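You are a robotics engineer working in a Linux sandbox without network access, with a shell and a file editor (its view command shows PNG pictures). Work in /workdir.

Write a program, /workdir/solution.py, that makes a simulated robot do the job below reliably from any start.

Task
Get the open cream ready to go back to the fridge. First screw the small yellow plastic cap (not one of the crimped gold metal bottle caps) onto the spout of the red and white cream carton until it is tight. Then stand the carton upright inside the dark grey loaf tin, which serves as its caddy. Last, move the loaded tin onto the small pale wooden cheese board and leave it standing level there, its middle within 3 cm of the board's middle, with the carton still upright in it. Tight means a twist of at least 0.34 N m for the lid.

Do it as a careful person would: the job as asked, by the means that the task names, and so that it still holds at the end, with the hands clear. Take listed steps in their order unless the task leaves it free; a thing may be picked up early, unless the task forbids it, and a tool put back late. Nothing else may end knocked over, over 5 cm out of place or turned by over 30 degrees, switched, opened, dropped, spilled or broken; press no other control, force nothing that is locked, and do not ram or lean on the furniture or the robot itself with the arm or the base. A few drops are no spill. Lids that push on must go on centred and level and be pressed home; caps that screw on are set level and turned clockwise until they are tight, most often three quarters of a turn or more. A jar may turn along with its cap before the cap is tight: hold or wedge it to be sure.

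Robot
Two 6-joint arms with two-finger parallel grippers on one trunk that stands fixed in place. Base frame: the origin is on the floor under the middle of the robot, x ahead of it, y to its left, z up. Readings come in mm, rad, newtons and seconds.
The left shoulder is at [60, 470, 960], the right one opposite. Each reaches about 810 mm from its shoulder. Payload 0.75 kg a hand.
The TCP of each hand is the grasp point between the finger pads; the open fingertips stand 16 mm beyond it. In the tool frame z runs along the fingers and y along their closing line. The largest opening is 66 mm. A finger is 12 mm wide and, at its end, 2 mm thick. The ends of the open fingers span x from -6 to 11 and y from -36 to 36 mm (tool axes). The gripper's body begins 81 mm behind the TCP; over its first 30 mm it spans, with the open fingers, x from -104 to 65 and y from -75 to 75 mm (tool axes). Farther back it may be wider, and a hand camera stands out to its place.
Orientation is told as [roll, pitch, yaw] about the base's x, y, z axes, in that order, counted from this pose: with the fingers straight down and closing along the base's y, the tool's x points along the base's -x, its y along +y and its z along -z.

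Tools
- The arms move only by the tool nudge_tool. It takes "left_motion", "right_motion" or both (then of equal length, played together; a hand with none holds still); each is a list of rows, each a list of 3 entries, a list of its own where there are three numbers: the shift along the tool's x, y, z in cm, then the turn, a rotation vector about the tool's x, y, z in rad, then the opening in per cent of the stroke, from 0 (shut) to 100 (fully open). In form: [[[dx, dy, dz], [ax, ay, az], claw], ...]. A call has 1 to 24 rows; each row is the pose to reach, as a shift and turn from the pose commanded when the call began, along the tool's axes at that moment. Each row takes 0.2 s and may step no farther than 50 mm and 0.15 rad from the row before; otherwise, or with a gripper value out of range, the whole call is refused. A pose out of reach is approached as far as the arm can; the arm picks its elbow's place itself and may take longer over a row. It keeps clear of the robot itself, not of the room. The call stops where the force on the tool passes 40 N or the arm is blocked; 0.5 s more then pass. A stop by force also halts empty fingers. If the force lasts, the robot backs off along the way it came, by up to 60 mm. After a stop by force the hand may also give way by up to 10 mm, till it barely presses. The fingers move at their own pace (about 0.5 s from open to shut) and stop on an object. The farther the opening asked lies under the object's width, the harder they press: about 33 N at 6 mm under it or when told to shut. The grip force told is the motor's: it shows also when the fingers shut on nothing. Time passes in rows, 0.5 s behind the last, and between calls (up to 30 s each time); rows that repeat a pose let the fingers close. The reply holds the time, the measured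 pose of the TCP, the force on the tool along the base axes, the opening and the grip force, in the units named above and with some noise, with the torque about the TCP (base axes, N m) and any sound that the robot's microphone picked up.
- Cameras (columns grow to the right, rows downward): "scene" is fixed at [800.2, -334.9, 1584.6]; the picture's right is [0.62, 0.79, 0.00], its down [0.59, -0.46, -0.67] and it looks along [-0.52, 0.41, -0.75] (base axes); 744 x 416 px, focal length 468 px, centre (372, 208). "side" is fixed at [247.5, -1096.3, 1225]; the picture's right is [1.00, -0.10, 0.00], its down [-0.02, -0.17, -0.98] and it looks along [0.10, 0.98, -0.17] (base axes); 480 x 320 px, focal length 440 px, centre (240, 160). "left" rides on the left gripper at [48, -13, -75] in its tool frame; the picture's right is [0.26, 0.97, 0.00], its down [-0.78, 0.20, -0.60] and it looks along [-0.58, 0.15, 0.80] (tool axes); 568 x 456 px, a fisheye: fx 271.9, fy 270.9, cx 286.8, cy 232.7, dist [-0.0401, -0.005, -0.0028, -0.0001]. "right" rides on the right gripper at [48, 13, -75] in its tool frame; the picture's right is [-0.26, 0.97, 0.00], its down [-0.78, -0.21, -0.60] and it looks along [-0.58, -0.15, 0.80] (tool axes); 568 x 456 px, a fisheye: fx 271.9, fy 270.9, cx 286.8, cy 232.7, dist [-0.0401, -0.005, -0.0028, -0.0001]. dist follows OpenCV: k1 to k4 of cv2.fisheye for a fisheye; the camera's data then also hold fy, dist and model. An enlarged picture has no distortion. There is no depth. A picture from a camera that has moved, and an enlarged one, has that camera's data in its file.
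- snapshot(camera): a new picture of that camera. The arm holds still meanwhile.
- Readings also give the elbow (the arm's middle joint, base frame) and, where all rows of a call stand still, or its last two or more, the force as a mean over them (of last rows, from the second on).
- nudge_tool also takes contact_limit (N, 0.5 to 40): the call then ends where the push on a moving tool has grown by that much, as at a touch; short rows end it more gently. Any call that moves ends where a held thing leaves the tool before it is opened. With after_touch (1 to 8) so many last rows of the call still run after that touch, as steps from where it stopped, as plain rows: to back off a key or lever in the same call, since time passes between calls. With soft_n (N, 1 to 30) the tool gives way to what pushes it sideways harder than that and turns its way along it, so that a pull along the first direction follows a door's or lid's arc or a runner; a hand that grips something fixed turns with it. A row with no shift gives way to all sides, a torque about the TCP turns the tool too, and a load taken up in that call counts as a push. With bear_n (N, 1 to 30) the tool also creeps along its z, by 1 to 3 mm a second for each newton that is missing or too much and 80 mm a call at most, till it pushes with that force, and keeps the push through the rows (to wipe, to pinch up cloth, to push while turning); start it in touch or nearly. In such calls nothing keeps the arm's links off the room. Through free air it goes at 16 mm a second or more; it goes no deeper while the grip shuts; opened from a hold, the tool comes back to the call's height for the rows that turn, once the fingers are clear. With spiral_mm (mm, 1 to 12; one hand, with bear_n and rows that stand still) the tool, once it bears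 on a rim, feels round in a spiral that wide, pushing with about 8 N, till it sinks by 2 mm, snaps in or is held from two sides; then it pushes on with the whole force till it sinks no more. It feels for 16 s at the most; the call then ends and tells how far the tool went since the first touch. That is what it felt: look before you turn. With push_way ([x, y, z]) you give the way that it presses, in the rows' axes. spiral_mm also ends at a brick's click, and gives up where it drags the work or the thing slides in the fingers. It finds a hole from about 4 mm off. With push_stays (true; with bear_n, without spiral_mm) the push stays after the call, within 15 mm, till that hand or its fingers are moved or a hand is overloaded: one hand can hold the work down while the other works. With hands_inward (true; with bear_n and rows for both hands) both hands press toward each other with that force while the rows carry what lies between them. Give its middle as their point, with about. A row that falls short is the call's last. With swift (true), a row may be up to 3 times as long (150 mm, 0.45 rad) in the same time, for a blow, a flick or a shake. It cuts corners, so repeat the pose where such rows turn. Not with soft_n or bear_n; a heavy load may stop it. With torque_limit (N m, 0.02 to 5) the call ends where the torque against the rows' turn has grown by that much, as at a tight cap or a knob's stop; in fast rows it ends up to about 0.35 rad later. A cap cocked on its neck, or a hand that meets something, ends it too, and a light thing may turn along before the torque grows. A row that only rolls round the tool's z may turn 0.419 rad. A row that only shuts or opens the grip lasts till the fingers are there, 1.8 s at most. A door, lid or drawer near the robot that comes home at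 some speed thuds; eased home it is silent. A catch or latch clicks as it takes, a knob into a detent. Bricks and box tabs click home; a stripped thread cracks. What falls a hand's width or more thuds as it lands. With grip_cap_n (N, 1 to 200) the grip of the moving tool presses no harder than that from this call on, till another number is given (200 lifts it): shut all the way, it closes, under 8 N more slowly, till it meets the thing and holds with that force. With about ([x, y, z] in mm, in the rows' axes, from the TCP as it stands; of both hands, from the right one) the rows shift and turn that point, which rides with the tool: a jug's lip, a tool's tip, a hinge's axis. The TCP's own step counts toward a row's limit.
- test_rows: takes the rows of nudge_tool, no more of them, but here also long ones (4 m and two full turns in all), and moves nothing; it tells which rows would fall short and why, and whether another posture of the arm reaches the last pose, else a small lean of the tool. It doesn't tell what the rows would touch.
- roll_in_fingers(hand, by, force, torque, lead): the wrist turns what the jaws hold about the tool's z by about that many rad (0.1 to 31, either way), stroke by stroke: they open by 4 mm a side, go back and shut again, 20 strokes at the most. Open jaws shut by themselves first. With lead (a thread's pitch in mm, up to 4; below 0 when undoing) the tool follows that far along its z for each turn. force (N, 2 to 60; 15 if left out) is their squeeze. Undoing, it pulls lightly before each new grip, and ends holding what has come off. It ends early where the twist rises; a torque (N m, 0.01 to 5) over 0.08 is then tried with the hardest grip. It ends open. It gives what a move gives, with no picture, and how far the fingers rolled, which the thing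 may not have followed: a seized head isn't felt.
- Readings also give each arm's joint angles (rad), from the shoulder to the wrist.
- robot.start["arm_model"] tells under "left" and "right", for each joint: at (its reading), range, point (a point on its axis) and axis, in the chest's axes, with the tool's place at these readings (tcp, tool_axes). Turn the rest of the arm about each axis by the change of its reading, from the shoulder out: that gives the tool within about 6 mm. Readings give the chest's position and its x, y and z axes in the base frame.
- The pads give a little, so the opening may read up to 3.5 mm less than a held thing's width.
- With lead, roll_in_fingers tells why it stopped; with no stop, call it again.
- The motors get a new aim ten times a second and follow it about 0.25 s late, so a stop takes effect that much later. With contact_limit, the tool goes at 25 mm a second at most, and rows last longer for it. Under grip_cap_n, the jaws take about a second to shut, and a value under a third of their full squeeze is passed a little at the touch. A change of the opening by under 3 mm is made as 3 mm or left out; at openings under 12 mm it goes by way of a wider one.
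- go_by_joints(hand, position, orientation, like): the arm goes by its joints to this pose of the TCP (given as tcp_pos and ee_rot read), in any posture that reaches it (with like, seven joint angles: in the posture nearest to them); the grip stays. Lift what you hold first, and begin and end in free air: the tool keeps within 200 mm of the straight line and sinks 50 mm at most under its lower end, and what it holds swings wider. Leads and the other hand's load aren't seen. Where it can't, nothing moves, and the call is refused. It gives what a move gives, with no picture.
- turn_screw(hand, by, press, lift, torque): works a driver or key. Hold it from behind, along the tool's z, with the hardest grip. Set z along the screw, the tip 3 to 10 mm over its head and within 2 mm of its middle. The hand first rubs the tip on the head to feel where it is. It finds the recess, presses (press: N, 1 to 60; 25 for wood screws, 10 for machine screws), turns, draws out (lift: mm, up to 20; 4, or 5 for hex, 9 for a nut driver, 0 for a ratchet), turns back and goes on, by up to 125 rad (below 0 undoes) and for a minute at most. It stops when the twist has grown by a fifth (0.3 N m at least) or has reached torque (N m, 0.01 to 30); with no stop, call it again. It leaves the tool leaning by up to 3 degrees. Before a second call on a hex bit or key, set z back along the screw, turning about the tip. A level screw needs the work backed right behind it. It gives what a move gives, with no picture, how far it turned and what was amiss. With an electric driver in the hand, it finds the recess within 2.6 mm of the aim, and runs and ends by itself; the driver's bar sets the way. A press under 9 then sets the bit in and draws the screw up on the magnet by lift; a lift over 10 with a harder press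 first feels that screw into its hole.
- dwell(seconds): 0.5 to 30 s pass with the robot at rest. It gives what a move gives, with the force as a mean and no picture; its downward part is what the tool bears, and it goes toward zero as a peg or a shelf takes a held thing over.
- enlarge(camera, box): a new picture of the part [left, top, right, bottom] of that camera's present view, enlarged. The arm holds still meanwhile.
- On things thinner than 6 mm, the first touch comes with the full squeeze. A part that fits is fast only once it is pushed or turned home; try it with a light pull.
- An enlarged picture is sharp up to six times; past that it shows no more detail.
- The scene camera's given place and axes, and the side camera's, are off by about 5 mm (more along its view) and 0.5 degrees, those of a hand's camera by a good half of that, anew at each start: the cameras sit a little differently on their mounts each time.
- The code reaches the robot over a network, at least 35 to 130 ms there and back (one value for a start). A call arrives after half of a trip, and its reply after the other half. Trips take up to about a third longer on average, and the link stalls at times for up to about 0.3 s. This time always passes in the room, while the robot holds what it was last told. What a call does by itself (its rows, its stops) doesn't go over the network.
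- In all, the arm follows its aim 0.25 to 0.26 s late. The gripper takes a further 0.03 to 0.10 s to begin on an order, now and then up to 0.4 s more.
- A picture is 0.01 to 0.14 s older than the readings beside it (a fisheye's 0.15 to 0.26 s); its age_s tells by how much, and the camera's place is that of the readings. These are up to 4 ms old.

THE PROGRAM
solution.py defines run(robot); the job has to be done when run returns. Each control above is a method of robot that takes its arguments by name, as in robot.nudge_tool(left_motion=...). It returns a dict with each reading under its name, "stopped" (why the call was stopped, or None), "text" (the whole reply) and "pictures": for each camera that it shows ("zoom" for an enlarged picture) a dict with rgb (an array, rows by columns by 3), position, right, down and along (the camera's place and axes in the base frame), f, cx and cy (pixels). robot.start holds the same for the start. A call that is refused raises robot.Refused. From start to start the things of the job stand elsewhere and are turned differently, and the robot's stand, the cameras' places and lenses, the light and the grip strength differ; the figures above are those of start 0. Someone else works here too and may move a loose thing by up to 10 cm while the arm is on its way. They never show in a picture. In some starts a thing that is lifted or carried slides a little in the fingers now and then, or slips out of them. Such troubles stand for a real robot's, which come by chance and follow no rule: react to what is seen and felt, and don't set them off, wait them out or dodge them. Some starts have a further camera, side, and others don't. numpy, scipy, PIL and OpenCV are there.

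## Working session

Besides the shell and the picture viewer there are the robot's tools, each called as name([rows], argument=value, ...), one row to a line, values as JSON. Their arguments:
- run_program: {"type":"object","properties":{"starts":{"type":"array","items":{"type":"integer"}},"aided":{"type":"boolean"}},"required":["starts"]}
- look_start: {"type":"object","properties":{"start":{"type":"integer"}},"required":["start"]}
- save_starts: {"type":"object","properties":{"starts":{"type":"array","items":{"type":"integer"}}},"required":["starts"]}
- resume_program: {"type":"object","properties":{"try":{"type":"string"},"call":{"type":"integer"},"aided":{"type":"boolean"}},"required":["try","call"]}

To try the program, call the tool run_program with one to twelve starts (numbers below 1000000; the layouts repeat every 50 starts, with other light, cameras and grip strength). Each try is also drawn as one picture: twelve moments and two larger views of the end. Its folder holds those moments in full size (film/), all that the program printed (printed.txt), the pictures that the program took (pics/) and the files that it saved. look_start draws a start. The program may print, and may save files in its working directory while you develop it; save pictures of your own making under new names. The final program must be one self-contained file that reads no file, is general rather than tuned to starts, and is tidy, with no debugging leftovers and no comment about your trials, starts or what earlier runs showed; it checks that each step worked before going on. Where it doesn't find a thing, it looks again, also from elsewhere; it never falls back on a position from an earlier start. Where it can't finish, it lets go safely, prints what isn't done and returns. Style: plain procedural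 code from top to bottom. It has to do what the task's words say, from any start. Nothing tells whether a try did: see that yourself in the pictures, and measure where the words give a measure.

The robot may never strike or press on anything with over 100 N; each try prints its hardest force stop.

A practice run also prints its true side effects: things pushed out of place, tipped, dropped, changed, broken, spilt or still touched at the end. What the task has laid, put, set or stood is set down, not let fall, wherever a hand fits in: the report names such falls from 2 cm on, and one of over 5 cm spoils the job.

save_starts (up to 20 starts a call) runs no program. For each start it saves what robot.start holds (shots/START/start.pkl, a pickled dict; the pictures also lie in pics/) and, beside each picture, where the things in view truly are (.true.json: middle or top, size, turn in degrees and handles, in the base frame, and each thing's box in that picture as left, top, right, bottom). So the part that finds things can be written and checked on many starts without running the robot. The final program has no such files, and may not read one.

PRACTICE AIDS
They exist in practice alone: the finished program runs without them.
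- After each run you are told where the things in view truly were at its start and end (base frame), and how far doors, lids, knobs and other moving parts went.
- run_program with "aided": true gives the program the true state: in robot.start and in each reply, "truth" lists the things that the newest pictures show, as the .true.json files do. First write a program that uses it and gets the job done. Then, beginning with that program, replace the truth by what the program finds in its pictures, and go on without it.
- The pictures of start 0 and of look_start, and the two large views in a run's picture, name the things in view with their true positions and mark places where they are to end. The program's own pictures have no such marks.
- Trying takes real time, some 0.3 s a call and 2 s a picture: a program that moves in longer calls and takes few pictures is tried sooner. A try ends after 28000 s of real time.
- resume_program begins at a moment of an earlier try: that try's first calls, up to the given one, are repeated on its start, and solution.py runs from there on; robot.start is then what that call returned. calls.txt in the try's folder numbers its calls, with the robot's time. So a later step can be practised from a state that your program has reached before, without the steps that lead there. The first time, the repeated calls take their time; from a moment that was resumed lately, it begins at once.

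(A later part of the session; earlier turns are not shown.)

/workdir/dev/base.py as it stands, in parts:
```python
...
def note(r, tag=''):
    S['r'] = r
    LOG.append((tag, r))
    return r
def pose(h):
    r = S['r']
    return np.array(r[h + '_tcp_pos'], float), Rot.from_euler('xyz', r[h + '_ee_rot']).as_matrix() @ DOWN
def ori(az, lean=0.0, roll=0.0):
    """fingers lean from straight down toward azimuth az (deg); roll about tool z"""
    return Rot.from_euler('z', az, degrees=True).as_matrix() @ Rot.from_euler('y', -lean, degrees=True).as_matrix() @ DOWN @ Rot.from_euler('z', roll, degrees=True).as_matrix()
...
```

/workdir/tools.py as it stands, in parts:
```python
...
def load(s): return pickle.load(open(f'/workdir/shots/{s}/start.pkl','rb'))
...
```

View /workdir/v/a.jpg

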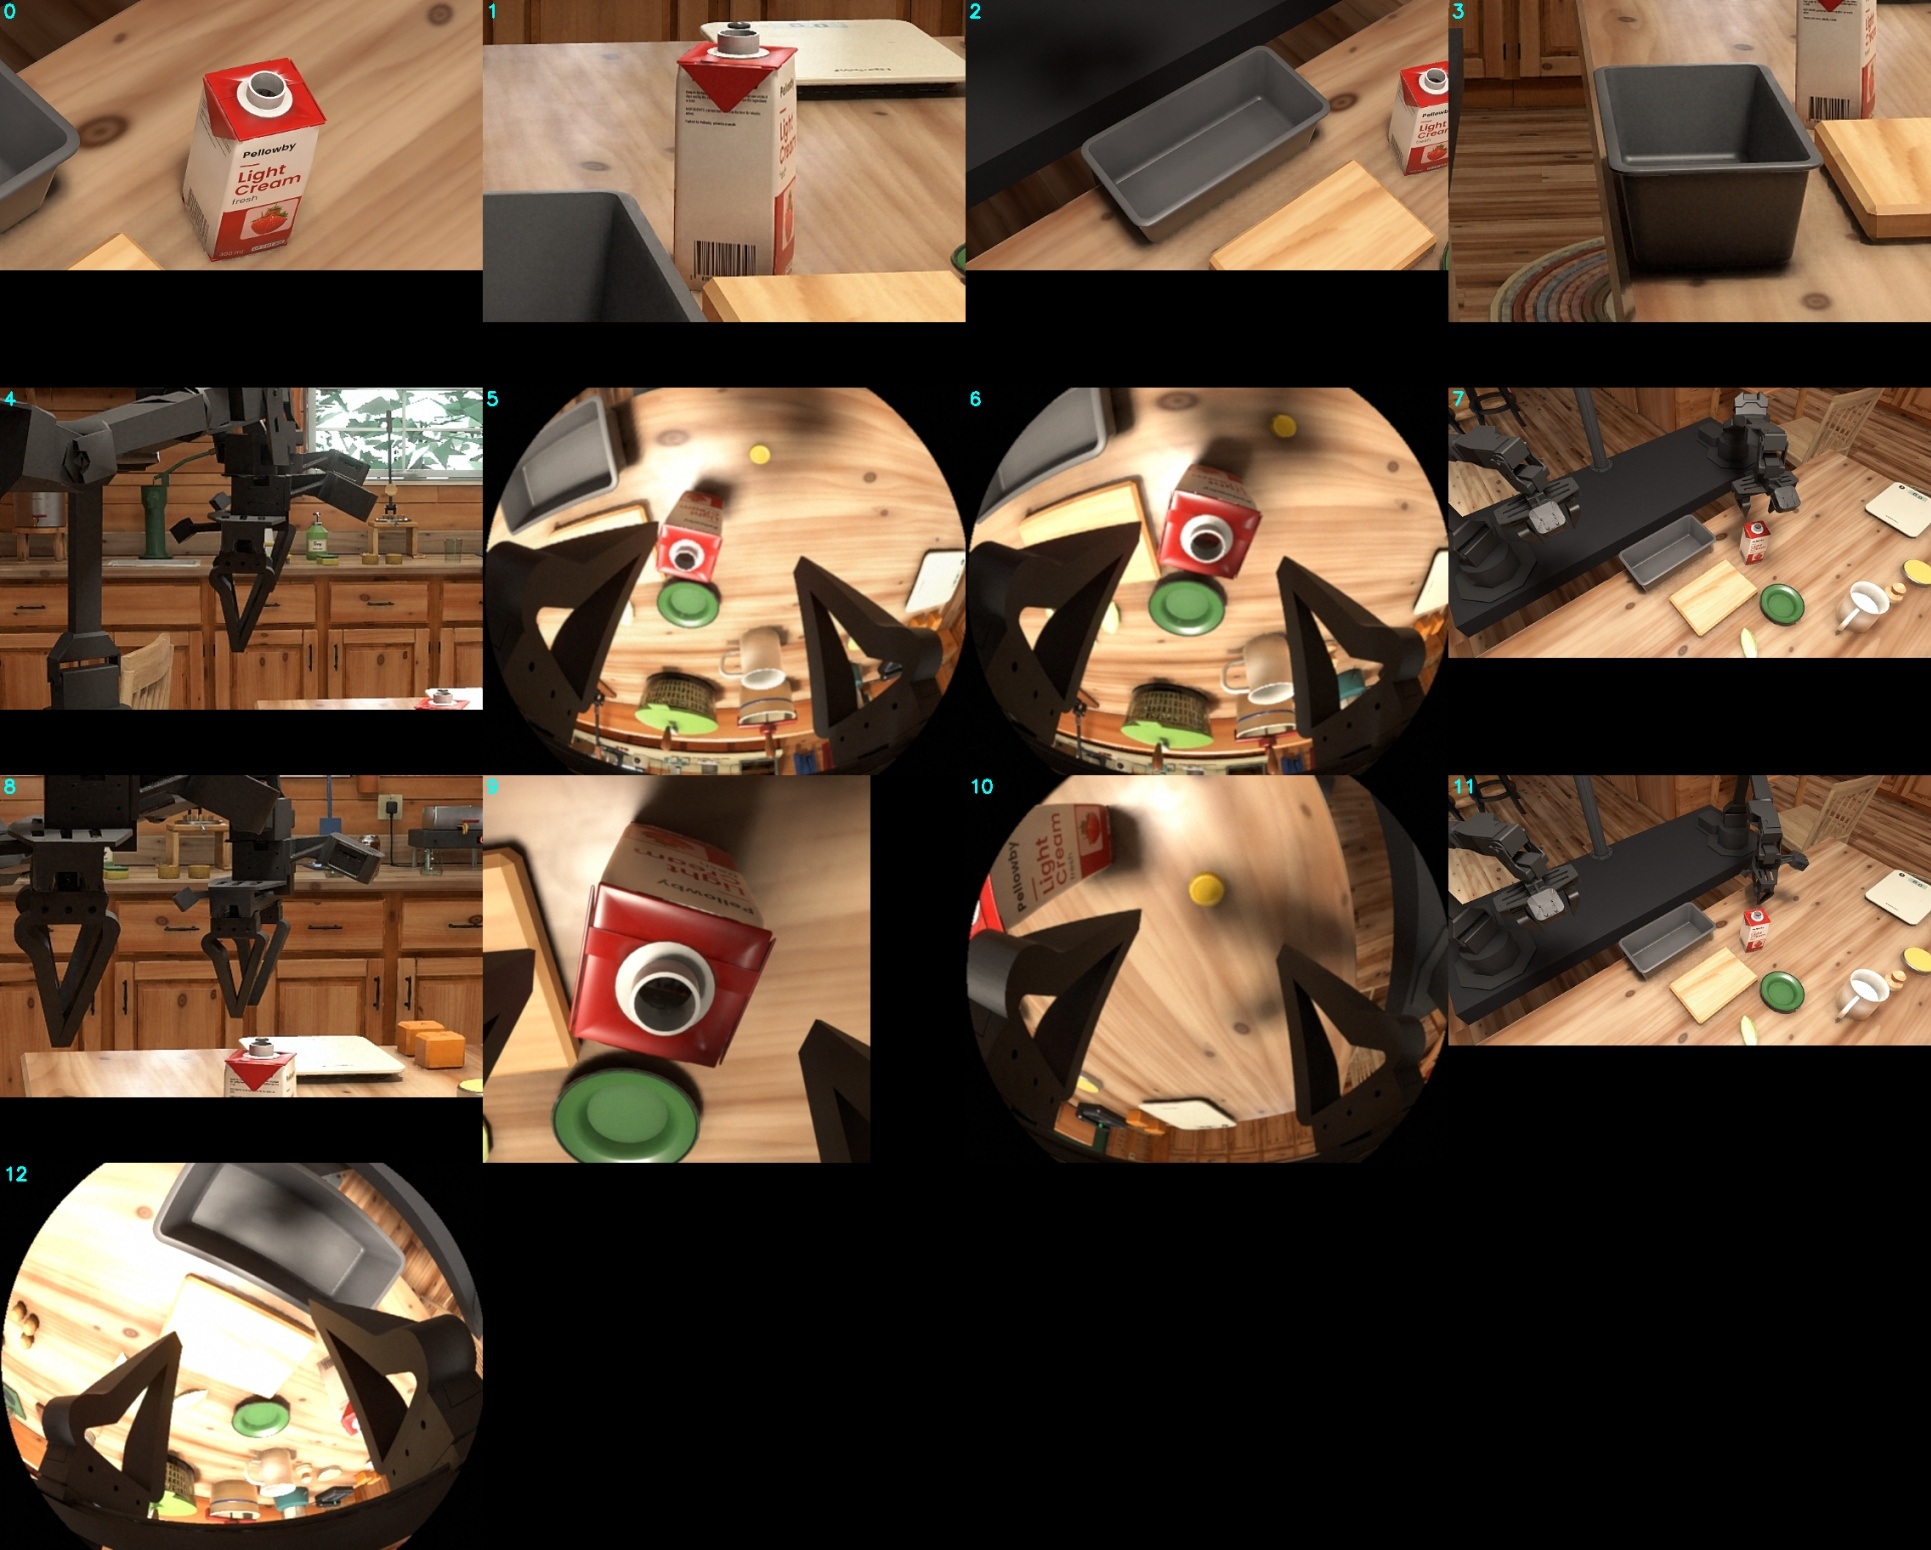

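```bash
cd /workdir; cat > dev/e2.py <<'E'
def main(robot):
    h='left'
    P,R=pose(h)
    C={'P':P,'R':R}
    def cmd(P,R=None,n=None,hold=0,tag='',**kw):
        P=np.asarray(P,float); R=C['R'] if R is None else R
        dl=C['R'].T@(P-C['P']); rv=Rot.from_matrix(C['R'].T@R).as_rotvec()
        n=n or int(max(1,np.ceil(np.linalg.norm(dl)/30),np.ceil(np.linalg.norm(rv)/0.12)))
        rows=[[list(dl*k/n/10),list(rv*k/n),100] for k in range(1,n+1)]
        rows+=[rows[-1]]*hold
        d=P-C['P']
        r=note(robot.nudge_tool(left_motion=rows,**kw),'cmd'); C['P']=P; C['R']=R; r['cmd']=(P,R); r['tag']=f'{d} n{n} h{hold} {kw}'
    def dw(t):
        r=note(robot.dwell(seconds=t),'dwell'); r['cmd']=(C['P'],C['R']); r['tag']=f'dwell {t}'
    cmd([350,250,1080],ori(0)); dw(1); dw(3)
    cmd([350,250,1000]); dw(1); dw(3); cmd(C['P'],hold=5); cmd(C['P'],hold=15)
    cmd([350,250,1080]); dw(2); cmd(C['P'],hold=10)
    cmd([350,250,1000],hold=6)
    cmd([350,250,1080],n=16)
    cmd([350,250,1000],n=16)
    cmd([400,250,1040]); cmd([350,200,1040]); cmd([380,150,1040]); cmd([380,150,1100]);cmd([380,150,1040],contact_limit=25)
    for d in ([2,0,0],[-2,0,0],[0,2,0],[0,-2,0],[0,0,2],[0,0,-2]):
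        for k in range(4): cmd(C['P']+d)
    for m in (5,10,20):
      for d in ([1,0,0],[-1,0,0],[0,1,0],[0,-1,0],[0,0,1],[0,0,-1]):
        cmd(C['P']+m*np.array(d))
    r=note(robot.go_by_joints(hand='left',position=[350,250,1080],orientation=[0,0,0])); C['P']=np.array([350,250,1080.]); C['R']=ori(0); r['cmd']=(C['P'],C['R']); r['tag']='gbj'
    r=note(robot.go_by_joints(hand='left',position=[350,250,1000],orientation=[0,0,0])); C['P']=np.array([350,250,1000.]); r['cmd']=(C['P'],C['R']); r['tag']='gbj'
    r=note(robot.go_by_joints(hand='left',position=[353,250,1000],orientation=[0,0,0])); C['P']=np.array([353,250,1000.]); r['cmd']=(C['P'],C['R']); r['tag']='gbj'
    print(r['text'][:200])
    print(robot.test_rows(left_motion=[[[-10,0,0],[0,0,0],100],[[-40,0,0],[0,0,0],100]]))
E
cat dev/base.py dev/e2.py > solution.py
cat > dev/kin.py <<'E'
import numpy as np
from scipy.spatial.transform import Rotation as Rot
from scipy.optimize import least_squares
def fk(m,q):
    R=np.eye(3); t=np.zeros(3)
    for a,p,ax,qq in zip(m['at'],m['point'],m['axis'],q):
        ax=np.array(ax); 
        if not ax.any(): continue
        Q=Rot.from_rotvec(ax/np.linalg.norm(ax)*(qq-a)).as_matrix(); p=np.array(p)
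        t=t+R@(p-Q@p); R=R@Q
    return R@np.array(m['tcp'])+t+[0,0,960], R@np.array(m['tool_axes']).T
def ik(m,P,R,q0):
    def f(q):
        p,r=fk(m,q); return np.r_[p-P,200*Rot.from_matrix(r@R.T).as_rotvec(),q[2]]
    return least_squares(f,q0).x
E
```

```text
(no output)
```

run_program(starts=[0], aided=true)

```text
start 0: the program ran to its end; ended at 82 s after 65 calls; force stops 0; side effects: none; picture: runs/003_start0/film.png
truly, at the start (base frame, mm): light cream carton middle [491.0, 131.0, 926.0], turned 67.0 degrees; loaf tin top [359.0, -64.0, 864.0], turned 90.0 degrees; loaf tin middle [359.0, -64.0, 895.0], turned 90.0 degrees; cheese board middle [525.0, -41.0, 872.0], turned 90.0 degrees; lid middle [420.0, 219.0, 865.0], turned 90.0 degrees; butter dish middle [650.0, 79.0, 872.0], turned 90.0 degrees
truly, at the end (base frame, mm): light cream carton middle [491.0, 131.0, 926.0], turned 67.0 degrees; loaf tin top [359.0, -64.0, 864.0], turned 90.0 degrees; loaf tin middle [359.0, -64.0, 895.0], turned 90.0 degrees; cheese board middle [525.0, -41.0, 872.0], turned 90.0 degrees; lid middle [420.0, 219.0, 865.0], turned 90.0 degrees; butter dish middle [650.0, 79.0, 872.0], turned 90.0 degrees; cream jug middle [780.0, 176.0, 910.0], turned 90.0 degrees
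time_s: 81.7
left_tcp_pos: [350.1, 250.4, 994.1]
left_ee_rot: [0.012, 0.015, -0.002]
left_force: [-4.7, 2.2, -1.2]
left_moment: [0.21, 0.18, 0.05]
left_opening: 66.0
left_grasp_force: 0.1
left_joint a
{'stopped': None, 'text': 'left hand would fall short: row 2 (row 2: the arm is stretched; short by 182.0 mm and 0.0 rad; no clear posture reaches the last pose from here)', 'left hand would fall short': 'row 2 (row 2: the arm is stretched; short by 182.0 mm and 0.0 rad; no clear posture reaches the last pose from here)', 'truth': [{'name': 'light cream carton', 'centre': [491.0, 131.0, 926.0], 'size': [57.0, 57.0, 133.0], 'yaw': 67.0, 'tilt': 0, 'foot_top_z': [860.0, 993.0]}, {'name': 'loaf tin', 'top': [359.0, -64.0, 864.0], 'size': [206.0, 86.0], 'yaw': 90.0}, {'name': 'loaf tin', 'centre': [359.0, -64.0, 895.0], 'size': [250.0, 130.0, 70.0], 'yaw': 90.0, 'tilt': 0, 'foot_top_z': [860.0, 930.0]}, {'name': 'cheese board', 'centre': [525.0, -41.0, 872.0], 'size': [200.0, 130.0, 25.0], 'yaw': 90.0, 'tilt': 0, 'foot_top_z': [860.0, 885.0]}, {'name': 'lid', 'centre': [420.0, 219.0, 865.0], 'size': [27.0, 27.0, 11.0], 'yaw': 90.0, 'tilt': 0, 'foot_top_z': [860.0, 871.0]}, {'name': 'butter dish', 'centre': [650.0, 79.0, 872.0], 'size': [110.0, 110.0, 24.0], 'yaw': 90.0, 'tilt': 0, 'foot_top_z': [860.0, 884.0]}, {'name': 'cream jug', 'centre': [780.0, 176.0, 910.0], 'size': [128.0, 82.0, 101.0], 'yaw': 90.0, 'tilt': 0, 'foot_top_z': [860.0, 961.0], 'handles': [[780.0, 119.0, 918.0]]}], 'pictures': {}}
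```

```bash
cd /workdir; cat > dev/an2.py <<'E'
import sys,pickle,glob; sys.path.insert(0,'dev')
from kin import *
np.set_printoptions(precision=1, suppress=True, linewidth=200)
L=pickle.load(open(sorted(glob.glob('runs/*/log.pkl'))[-1],'rb'))
m=L[0][1]['arm_model']['left']; qp=np.array(m['at']);t0=0
I=[0,1,3,4,5,6]
for t,r in L[1:]:
    if 'cmd' not in r: continue
    q=np.array(r['left_joint angles']); qc=ik(m,*r['cmd'],q)
    print(f"{r['time_s']-t0:.1f} {r['tag'].replace(' {}',''):28s} e={np.array(r['left_tcp_pos'])-r['cmd'][0]} dqc={np.round((qc-qp)[I]*1000).astype(int)} qe={np.round((q-qc)[I]*1000).astype(int)} Fz={r['left_force'][2]}"); qp=qc; t0=r['time_s']
E
python3 dev/an2.py
```

```text
1.4 [ 47.1  65.1 -42.2] n4 h0    e=[ 0.9 -1.7 -6.5] dqc=[-216  -65  224    0 -168 -216] qe=[ 2 22 -6  1 10  3] Fz=6.3
1.6 dwell 1                      e=[ 1.  -1.3 -6.6] dqc=[0 0 0 0 0 0] qe=[ 0 19 -2  1  5  1] Fz=6.3
3.7 dwell 3                      e=[ 0.7 -0.9 -6.3] dqc=[0 0 0 0 0 0] qe=[ 0 17  0  1  5  1] Fz=4.3
1.2 [  0.   0. -80.] n3 h0       e=[-0.9  0.   2. ] dqc=[   0   17  248    0 -264    0] qe=[ 0 -1 -5  1 11  0] Fz=3.6
1.6 dwell 1                      e=[-0.9  0.2  0.9] dqc=[0 0 0 0 0 0] qe=[ 0 -1 -1  1  5  0] Fz=4.9
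3.7 dwell 3                      e=[-1.1  0.5  0.5] dqc=[0 0 0 0 0 0] qe=[-1 -1  0  1  5  0] Fz=3.3
1.8 [0. 0. 0.] n1 h5             e=[-1.   0.8  0.1] dqc=[0 0 0 0 0 0] qe=[-1 -1  2  1  5  0] Fz=2.6
3.8 [0. 0. 0.] n1 h15            e=[-1.   1.  -0.1] dqc=[0 0 0 0 0 0] qe=[-1 -1  2  1  4  0] Fz=1.2
1.3 [ 0.  0. 80.] n3 h0          e=[ 1.   0.4 -8. ] dqc=[   0  -17 -248    0  264    0] qe=[-3 15  8  1 -2 -2] Fz=-8.0
2.6 dwell 2                      e=[ 1.4  0.6 -6.1] dqc=[0 0 0 0 0 0] qe=[-5 13  3  1  1 -2] Fz=-6.4
2.8 [0. 0. 0.] n1 h10            e=[ 1.7  0.6 -5.1] dqc=[0 0 0 0 0 0] qe=[-5 13  1  1  3 -4] Fz=-4.6
2.4 [  0.   0. -80.] n3 h6       e=[0.5 0.1 3.4] dqc=[   0   17  248    0 -264    0] qe=[-1 -4 -7  1  7 -2] Fz=5.7
3.9 [ 0.  0. 80.] n16 h0         e=[ 0.7 -0.3 -7.7] dqc=[   0  -17 -248    0  264    0] qe=[-3 12 10  1 -6 -2] Fz=-7.6
3.8 [  0.   0. -80.] n16 h0      e=[ 0.3 -0.2  4.4] dqc=[   0   17  248    0 -264    0] qe=[-1 -4 -8  2  9 -2] Fz=6.2
1.2 [50.  0. 40.] n3 h0          e=[-1.7  0.   1.9] dqc=[ -75  121 -291    0  170  -75] qe=[ 2 -8  6  2 -4  3] Fz=-6.8
1.3 [-50. -50.   0.] n3 h0       e=[ 3.2 -0.7 -5.2] dqc=[175 -30  40   0 -10 175] qe=[ -6  23 -13   2   9  -5] Fz=4.5
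1.0 [ 30. -50.   0.] n2 h0       e=[-0.6  2.8  2.3] dqc=[  36  203 -287    0   85   36] qe=[ -5 -12  11   2  -3  -6] Fz=-7.7
1.0 [ 0.  0. 60.] n2 h0          e=[-0.3  1.7  1.7] dqc=[   0   42 -267    0  225    0] qe=[-3 -9  8  2 -3 -5] Fz=-10.5
3.1 [  0.   0. -60.] n2 h0 {'contact_limit': 25} e=[  1.7  -1.5 -12.2] dqc=[   0  -42  267    0 -225    0] qe=[-1 32 -6  1  7 -2] Fz=5.2
0.8 [2. 0. 0.] n1 h0             e=[ -0.4  -1.4 -12.1] dqc=[-3  6 -8  0  3 -3] qe=[ 2 25  2  1  3  1] Fz=-3.9
0.8 [2. 0. 0.] n1 h0             e=[ -1.7  -2.1 -10.5] dqc=[-3  6 -8  0  3 -3] qe=[ 5 19  6  1  0  4] Fz=-7.6
0.8 [2. 0. 0.] n1 h0             e=[-1.6 -2.1 -7.1] dqc=[-3  6 -9  0  3 -3] qe=[ 4 13  3  1  0  5] Fz=-6.9
0.9 [2. 0. 0.] n1 h0             e=[-1.6 -1.9 -4.7] dqc=[-3  6 -9  0  3 -3] qe=[ 4  8  3  1 -1  5] Fz=-8.5
0.8 [-2.  0.  0.] n1 h0          e=[ 0.4 -1.9 -4.5] dqc=[ 3 -6  9  0 -3  3] qe=[ 1 13 -6  1  2  2] Fz=-1.9
0.9 [-2.  0.  0.] n1 h0          e=[ 1.3 -1.  -6.6] dqc=[ 3 -6  9  0 -3  3] qe=[-1 19 -7  1  5 -1] Fz=5.9
0.8 [-2.  0.  0.] n1 h0          e=[ 1.5 -1.2 -7.9] dqc=[ 3 -6  8  0 -3  3] qe=[  0  25 -10   1   8  -1] Fz=7.0
0.9 [-2.  0.  0.] n1 h0          e=[ 1.8 -1.7 -9.8] dqc=[ 3 -6  8  0 -3  3] qe=[ -1  28 -11   1   9  -2] Fz=5.4
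0.8 [0. 2. 0.] n1 h0             e=[  1.2  -2.9 -11.3] dqc=[-3 -5  8  0 -3 -3] qe=[  2  34 -13   1  10   1] Fz=5.8
0.8 [0. 2. 0.] n1 h0             e=[ -0.8  -3.3 -11.4] dqc=[-3 -5  8  0 -3 -3] qe=[ 5 29 -6  1  7  4] Fz=5.2
0.8 [0. 2. 0.] n1 h0             e=[ -0.8  -3.9 -11.5] dqc=[-3 -5  8  0 -3 -3] qe=[ 6 30 -7  1  7  7] Fz=6.4
0.8 [0. 2. 0.] n1 h0             e=[ -0.5  -4.2 -11.5] dqc=[-3 -5  8  0 -3 -3] qe=[  7  33 -10   1   8   6] Fz=5.6
0.9 [ 0. -2.  0.] n1 h0          e=[ -0.5  -2.  -11.4] dqc=[ 3  5 -8  0  3  3] qe=[ 4 25 -2  1  5  3] Fz=-1.6
0.8 [ 0. -2.  0.] n1 h0          e=[ -0.3  -0.3 -10.2] dqc=[ 3  5 -8  0  3  3] qe=[ 1 20  5  1  2  0] Fz=-6.5
0.8 [ 0. -2.  0.] n1 h0          e=[ 0.9 -0.5 -5.8] dqc=[ 3  5 -8  0  3  3] qe=[-2 15 -3  1  3 -3] Fz=-8.3
0.9 [ 0. -2.  0.] n1 h0          e=[ 0.9  0.1 -3.8] dqc=[ 3  5 -8  0  3  3] qe=[-1  9 -1  1  2 -2] Fz=-8.2
0.8 [0. 0. 2.] n1 h0             e=[ 0.9  0.4 -4.8] dqc=[ 0  0 -7  0  7  0] qe=[-1  9  3  1 -1 -2] Fz=-8.2
0.8 [0. 0. 2.] n1 h0             e=[ 0.8  0.2 -4.3] dqc=[ 0  0 -7  0  7  0] qe=[-1  8  3  1 -1 -2] Fz=-7.9
1.0 [0. 0. 2.] n1 h0             e=[ 0.4  0.2 -4.5] dqc=[ 0  1 -7  0  7  0] qe=[-1  8  4  1 -1 -3] Fz=-8.2
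0.8 [0. 0. 2.] n1 h0             e=[ 0.1  0.3 -4.6] dqc=[ 0  1 -8  0  7  0] qe=[-1  7  4  1 -1 -3] Fz=-7.9
0.8 [ 0.  0. -2.] n1 h0          e=[ 0.1  0.2 -2.4] dqc=[ 0 -1  8  0 -7  0] qe=[-1  8 -3  1  6 -3] Fz=4.0
0.9 [ 0.  0. -2.] n1 h0          e=[ 0.6 -0.1 -1.5] dqc=[ 0 -1  7  0 -7  0] qe=[-1  8 -8  1  7 -2] Fz=7.1
0.8 [ 0.  0. -2.] n1 h0          e=[ 0.9 -0.5 -0.8] dqc=[ 0  0  7  0 -7  0] qe=[ -1   9 -10   1   7  -2] Fz=6.8
1.0 [ 0.  0. -2.] n1 h0          e=[ 1.  -0.9 -0.1] dqc=[ 0  0  7  0 -7  0] qe=[ -1   9 -13   1   9  -2] Fz=6.5
0.9 [5. 0. 0.] n1 h0             e=[-3.  -1.4  1.3] dqc=[ -8  14 -21   0   7  -8] qe=[ 6 -5  3  1  0  5] Fz=-6.9
0.8 [-5.  0.  0.] n1 h0          e=[ 1.8 -0.5 -0.4] dqc=[  8 -14  21   0  -7   8] qe=[ -1   9 -11   1   7  -2] Fz=6.5
0.8 [0. 5. 0.] n1 h0             e=[-0.2 -2.8 -7.5] dqc=[ -8 -14  20   0  -7  -8] qe=[ 5 23 -8  1  7  3] Fz=7.2
0.9 [ 0. -5.  0.] n1 h0          e=[ 0.2  0.7 -5. ] dqc=[  8  14 -20   0   7   8] qe=[-1  9  4  1  0 -2] Fz=-7.7
0.9 [0. 0. 5.] n1 h0             e=[-0.1  0.  -5.2] dqc=[  0   1 -18   0  17   0] qe=[ 0  8  7  1 -3 -1] Fz=-7.7
0.8 [ 0.  0. -5.] n1 h0          e=[ 0.2 -0.7 -0.8] dqc=[  0  -1  18   0 -17   0] qe=[  0   9 -10   1   9   0] Fz=6.1
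0.8 [10.  0.  0.] n1 h0          e=[-2.3 -1.   2.6] dqc=[-15  28 -43   0  15 -15] qe=[ 5 -7  3  1 -1  6] Fz=-7.7
0.9 [-10.   0.   0.] n1 h0       e=[ 2.8 -0.6 -5.3] dqc=[ 15 -28  43   0 -15  15] qe=[ -3  21 -13   1   9  -4] Fz=6.1
0.8 [ 0. 10.  0.] n1 h0          e=[  0.7  -4.1 -10.4] dqc=[-16 -27  40   0 -13 -16] qe=[  6  34 -18   1  12   6] Fz=5.8
0.8 [  0. -10.   0.] n1 h0       e=[ 0.3  0.5 -4. ] dqc=[ 16  27 -40   0  13  16] qe=[-1  7  4  1  0 -2] Fz=-7.9
0.9 [ 0.  0. 10.] n1 h0          e=[ 0.2  0.4 -2.1] dqc=[  0   3 -37   0  35   0] qe=[-1  5 -1  1  2 -3] Fz=-7.6
0.8 [  0.   0. -10.] n1 h0       e=[ 0.6 -0.2  0.8] dqc=[  0  -3  37   0 -35   0] qe=[ -1   7 -13   1  11  -2] Fz=5.6
0.9 [20.  0.  0.] n1 h0          e=[-3.  -0.9  2.9] dqc=[-30  57 -88   0  31 -30] qe=[  6 -10   5   1   1   7] Fz=-8.4
0.8 [-20.   0.   0.] n1 h0       e=[  2.   -2.2 -11.6] dqc=[ 30 -57  88   0 -31  30] qe=[  0  33 -11   1   9   0] Fz=5.8
0.8 [ 0. 20.  0.] n1 h0          e=[ -0.6  -4.6 -12. ] dqc=[-32 -53  79   0 -26 -32] qe=[ 8 30 -5  1  4  9] Fz=5.0
0.9 [  0. -20.   0.] n1 h0       e=[-2.3  1.5  2.1] dqc=[ 32  53 -79   0  26  32] qe=[  0 -12  13   1  -3   0] Fz=-7.1
0.8 [ 0.  0. 20.] n1 h0          e=[-1.9  0.8  1.2] dqc=[  0   7 -77   0  70   0] qe=[  2 -12  11   1  -5   0] Fz=-9.6
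0.8 [  0.   0. -20.] n1 h0       e=[-0.9 -0.1  5.4] dqc=[  0  -7  77   0 -70   0] qe=[  2  -5 -11   1  13   1] Fz=6.1
1.2 gbj                          e=[  3.3  -4.7 -12.3] dqc=[-136 -310  290    0   20 -136] qe=[ 5 34 -2 -1 -7  5] Fz=4.7
1.2 gbj                          e=[-0.9 -1.2 -5. ] dqc=[   0   17  248    0 -264    0] qe=[ 4 17 -1 -1  7  1] Fz=4.4
0.8 gbj                          e=[-2.9  0.4 -5.9] dqc=[ -5   8 -10   0   2  -5] qe=[ 4  9  9 -1  2  3] Fz=-1.2
```

```bash
cd /workdir; cat > dev/base.py <<'E'
import numpy as np, cv2, pickle, time
from scipy.spatial.transform import Rotation as Rot
np.set_printoptions(precision=1, suppress=True, linewidth=200)
DOWN = np.diag([-1.0, 1.0, -1.0])
SHOULDER = {'left': np.array([60.0, 470.0, 960.0]), 'right': np.array([60.0, -470.0, 960.0])}
S = {}
LOG = []
def rz(a):
    c, s = np.cos(a), np.sin(a); return np.array([[c, -s, 0], [s, c, 0], [0, 0, 1.0]])
def ry(a):
    c, s = np.cos(a), np.sin(a); return np.array([[c, 0, s], [0, 1.0, 0], [-s, 0, c]])
def wrap(a, period=2 * np.pi): return (a + period / 2) % period - period / 2
def forward(h, q):
    B = rz(q[0]); F = B @ ry(q[1] + q[2]); R = F @ rz(q[3]) @ ry(q[4]) @ rz(q[5])
    return SHOULDER[h] + B @ ry(q[1]) @ [60, 0, 300] + 300 * F[:, 2] + 200 * R[:, 2], R
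def inverse(h, p, R, near):
    w = p - 200 * R[:, 2] - SHOULDER[h]
    U = np.hypot(60, 300); k = np.arctan2(60, 300)
    d = min(np.linalg.norm(w), U + 299.9)
    bend = np.arccos((d * d - U * U - 9e4) / (600 * U))
    q0 = np.arctan2(w[1], w[0])
    q1 = np.arctan2(np.hypot(w[0], w[1]), w[2]) - np.arctan2(300 * np.sin(bend), U + 300 * np.cos(bend)) - k
    q2 = bend + k
    W = (rz(q0) @ ry(q1 + q2)).T @ R
    opts = [np.array([q0, q1, q2, np.arctan2(s * W[1, 2], s * W[0, 2]), s * np.arccos(np.clip(W[2, 2], -1, 1)), np.arctan2(s * W[2, 1], -s * W[2, 0])]) for s in (1, -1)]
    return min(opts, key=lambda q: abs(q[3] - near[3]))
def note(r, tag=''):
    S['r'] = r; LOG.append((tag, r)); return r
def pose(h, r=None):
    r = r or S['r']
    return np.array(r[h + '_tcp_pos'], float), Rot.from_euler('xyz', r[h + '_ee_rot']).as_matrix() @ DOWN
def joints(h, r=None):
    r = r or S['r']
    s = -1 if h == 'left' else 1
    q = np.array(r[h + '_joint angles'])[[0, 1, 3, 4, 5, 6]] * [s, 1, 1, s, 1, s]
    return inverse(h, *pose(h, r), q)
def ori(az, lean=0.0, roll=0.0):
    return rz(np.radians(az)) @ ry(-np.radians(lean)) @ DOWN @ rz(np.radians(roll))
def show(h, tag=''):
    r = S['r']
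    print(f"[{r['time_s']:.1f}] {tag} {h} p={r[h+'_tcp_pos']} rot={np.degrees(r[h+'_ee_rot'])} F={r[h+'_force']} M={r[h+'_moment']} o={r[h+'_opening']} g={r[h+'_grasp_force']} stop={r['stopped']}")
ARM = {}
def send(h, poses, claw=None, **kw):
    A = ARM[h]
    if claw is not None: A['claw'] = claw
    for i in range(0, len(poses), 24):
        p0, R0 = A['aim']
        rows = [[list(R0.T @ (p - p0) / 10), list(Rot.from_matrix(R0.T @ R).as_rotvec()), A['claw']] for p, R in poses[i:i + 24]]
        r = note(S['robot'].nudge_tool(**{h + '_motion': rows}, **kw), 'move')
        A['aim'] = poses[i:i + 24][-1]
    return r
def between(a, b, step, turn):
    rv = Rot.from_matrix(a[1].T @ b[1]).as_rotvec()
    n = int(max(1, np.ceil(np.linalg.norm(b[0] - a[0]) / step), np.ceil(np.linalg.norm(rv) / turn)))
    return [(a[0] + (b[0] - a[0]) * k / n, a[1] @ Rot.from_rotvec(rv * k / n).as_matrix()) for k in range(1, n + 1)]
def goto(h, P, R=None, step=30, hold=1, centre=True, **kw):
    A = ARM[h]; P = np.asarray(P, float); R = pose(h)[1] if R is None else R
    q = q0 = joints(h); way = np.zeros(6); aims = [A['aim']]
    path = between(pose(h), (P, R), step, 0.11)
    path = path[:-1] + between(path[-2] if len(path) > 1 else pose(h), path[-1], 8, 0.04)
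    for p, r in path:
        qn = inverse(h, p, r, q)
        mv = np.abs(qn - q) > 0.0008
        way = np.where(mv, np.sign(qn - q), way); q = np.where(mv, qn, q)
        aims += between(aims[-1], forward(h, qn - A['sag'] + way * A['play']), 49, 0.148)
    aims += [aims[-1]] * hold
    if centre: aims += between(aims[-1], forward(h, qn - A['sag']), 49, 0.148)
    t=S['r']['time_s']
    r = send(h, aims[1:], **kw)
    e = joints(h) - qn
    r['dbg'] = (h, q0, qn, way, e, A['play'].copy(), A['sag'].copy())
    print(f"{h[0]} {r['time_s']-t:.1f}s", P, 'err', pose(h)[0] - P, 'dq', np.round((qn - q0) * 1000).astype(int), 'way', way.astype(int), 'qe', e * 1000, 'F', r[h + '_force'], r['stopped'] or '')
    return r
def snap(c, tag=''):
    r = S['robot'].snapshot(camera=c); r['reading'] = {k: v for k, v in S['r'].items() if k != 'pictures'}; LOG.append((tag or 'snap', r)); return r
def project(pic, X):
    d = np.asarray(X, float) - pic['position']
    return np.array([pic['cx'] + pic['f'] * (d @ pic['right']) / (d @ pic['along']), pic['cy'] + pic['f'] * (d @ pic['down']) / (d @ pic['along'])])
def zoom(c, X, half, tag=''):
    pic = S['cams'][c]
    u = project(pic, X); k = half * pic['f'] / np.linalg.norm(np.asarray(X) - pic['position'])
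    H, W = pic['rgb'].shape[:2]
    box = [int(max(0, u[0] - k)), int(max(0, u[1] - k)), int(min(W, u[0] + k)), int(min(H, u[1] + k))]
    r = S['robot'].enlarge(camera=c, box=box); LOG.append((tag or 'zoom', r)); return r
def true(r, name):
    for t in r.get('truth', []):
        if t['name'] == name and 'centre' in t: return t
def run(robot):
    S['robot'] = robot; note(robot.start, 'start'); S['cams'] = dict(robot.start['pictures'])
    for h in SHOULDER:
        ARM[h] = {'aim': pose(h), 'claw': 100, 'sag': np.array([0, 8, 0, 0, 2, 0]) * 1e-3, 'play': np.array([5, 18, 9, 4, 6, 4]) * 1e-3}
    try: main(robot)
    finally: pickle.dump(LOG, open('log.pkl', 'wb'))
E
cat > dev/e3.py <<'E'
def main(robot):
    goto('right',[300,-450,1120],ori(0)); goto('left',[300,500,1120],ori(0))
    snap('scene'); 
    for n,hf in (('light cream carton',80),('loaf tin',130),('cheese board',110),('lid',45)):
        t=true(robot.start,n)
        for c in ('scene','side'):
            try: zoom(c,t['centre'],hf,n+'/'+c)
            except Exception as e: print(e)
    for P,o in (([420,330,1100],(-20,0,0)),([380,150,1100],(-45,0,0)),([380,150,1045],(-45,0,0)),([380,150,1045],(-45,0,-90)),([380,150,1045],(-45,0,90)),([380,150,1045],(-45,0,-150)),([480,60,1050],(-45,25,0)),([480,-40,1050],(-50,40,-90)),([330,330,1050],(-30,0,-30)),([450,380,940],(-12,0,0))):
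        goto('left',P,ori(*o)); goto('left',P,ori(*o)); snap('left')
    for d in ([2,0,0],[0,2,0],[0,0,2],[-2,0,0],[0,-2,0],[0,0,-2]):
        goto('left',pose('left')[0]+d)
    goto('left',[400,450,1100],ori(0))
    for P,o in (([450,-330,1100],(20,0,0)),([420,-180,1080],(40,0,0)),([420,-180,1045],(40,0,90)),([420,-180,1045],(40,0,-90)),([420,-20,1050],(50,30,0)),([420,80,1050],(57,55,0)),([420,80,1050],(57,75,0)),([420,60,1070],(57,60,120))):
        goto('right',P,ori(*o)); goto('right',P,ori(*o)); snap('right')
E
cat dev/base.py dev/e3.py > solution.py
```

```text
(no output)
```

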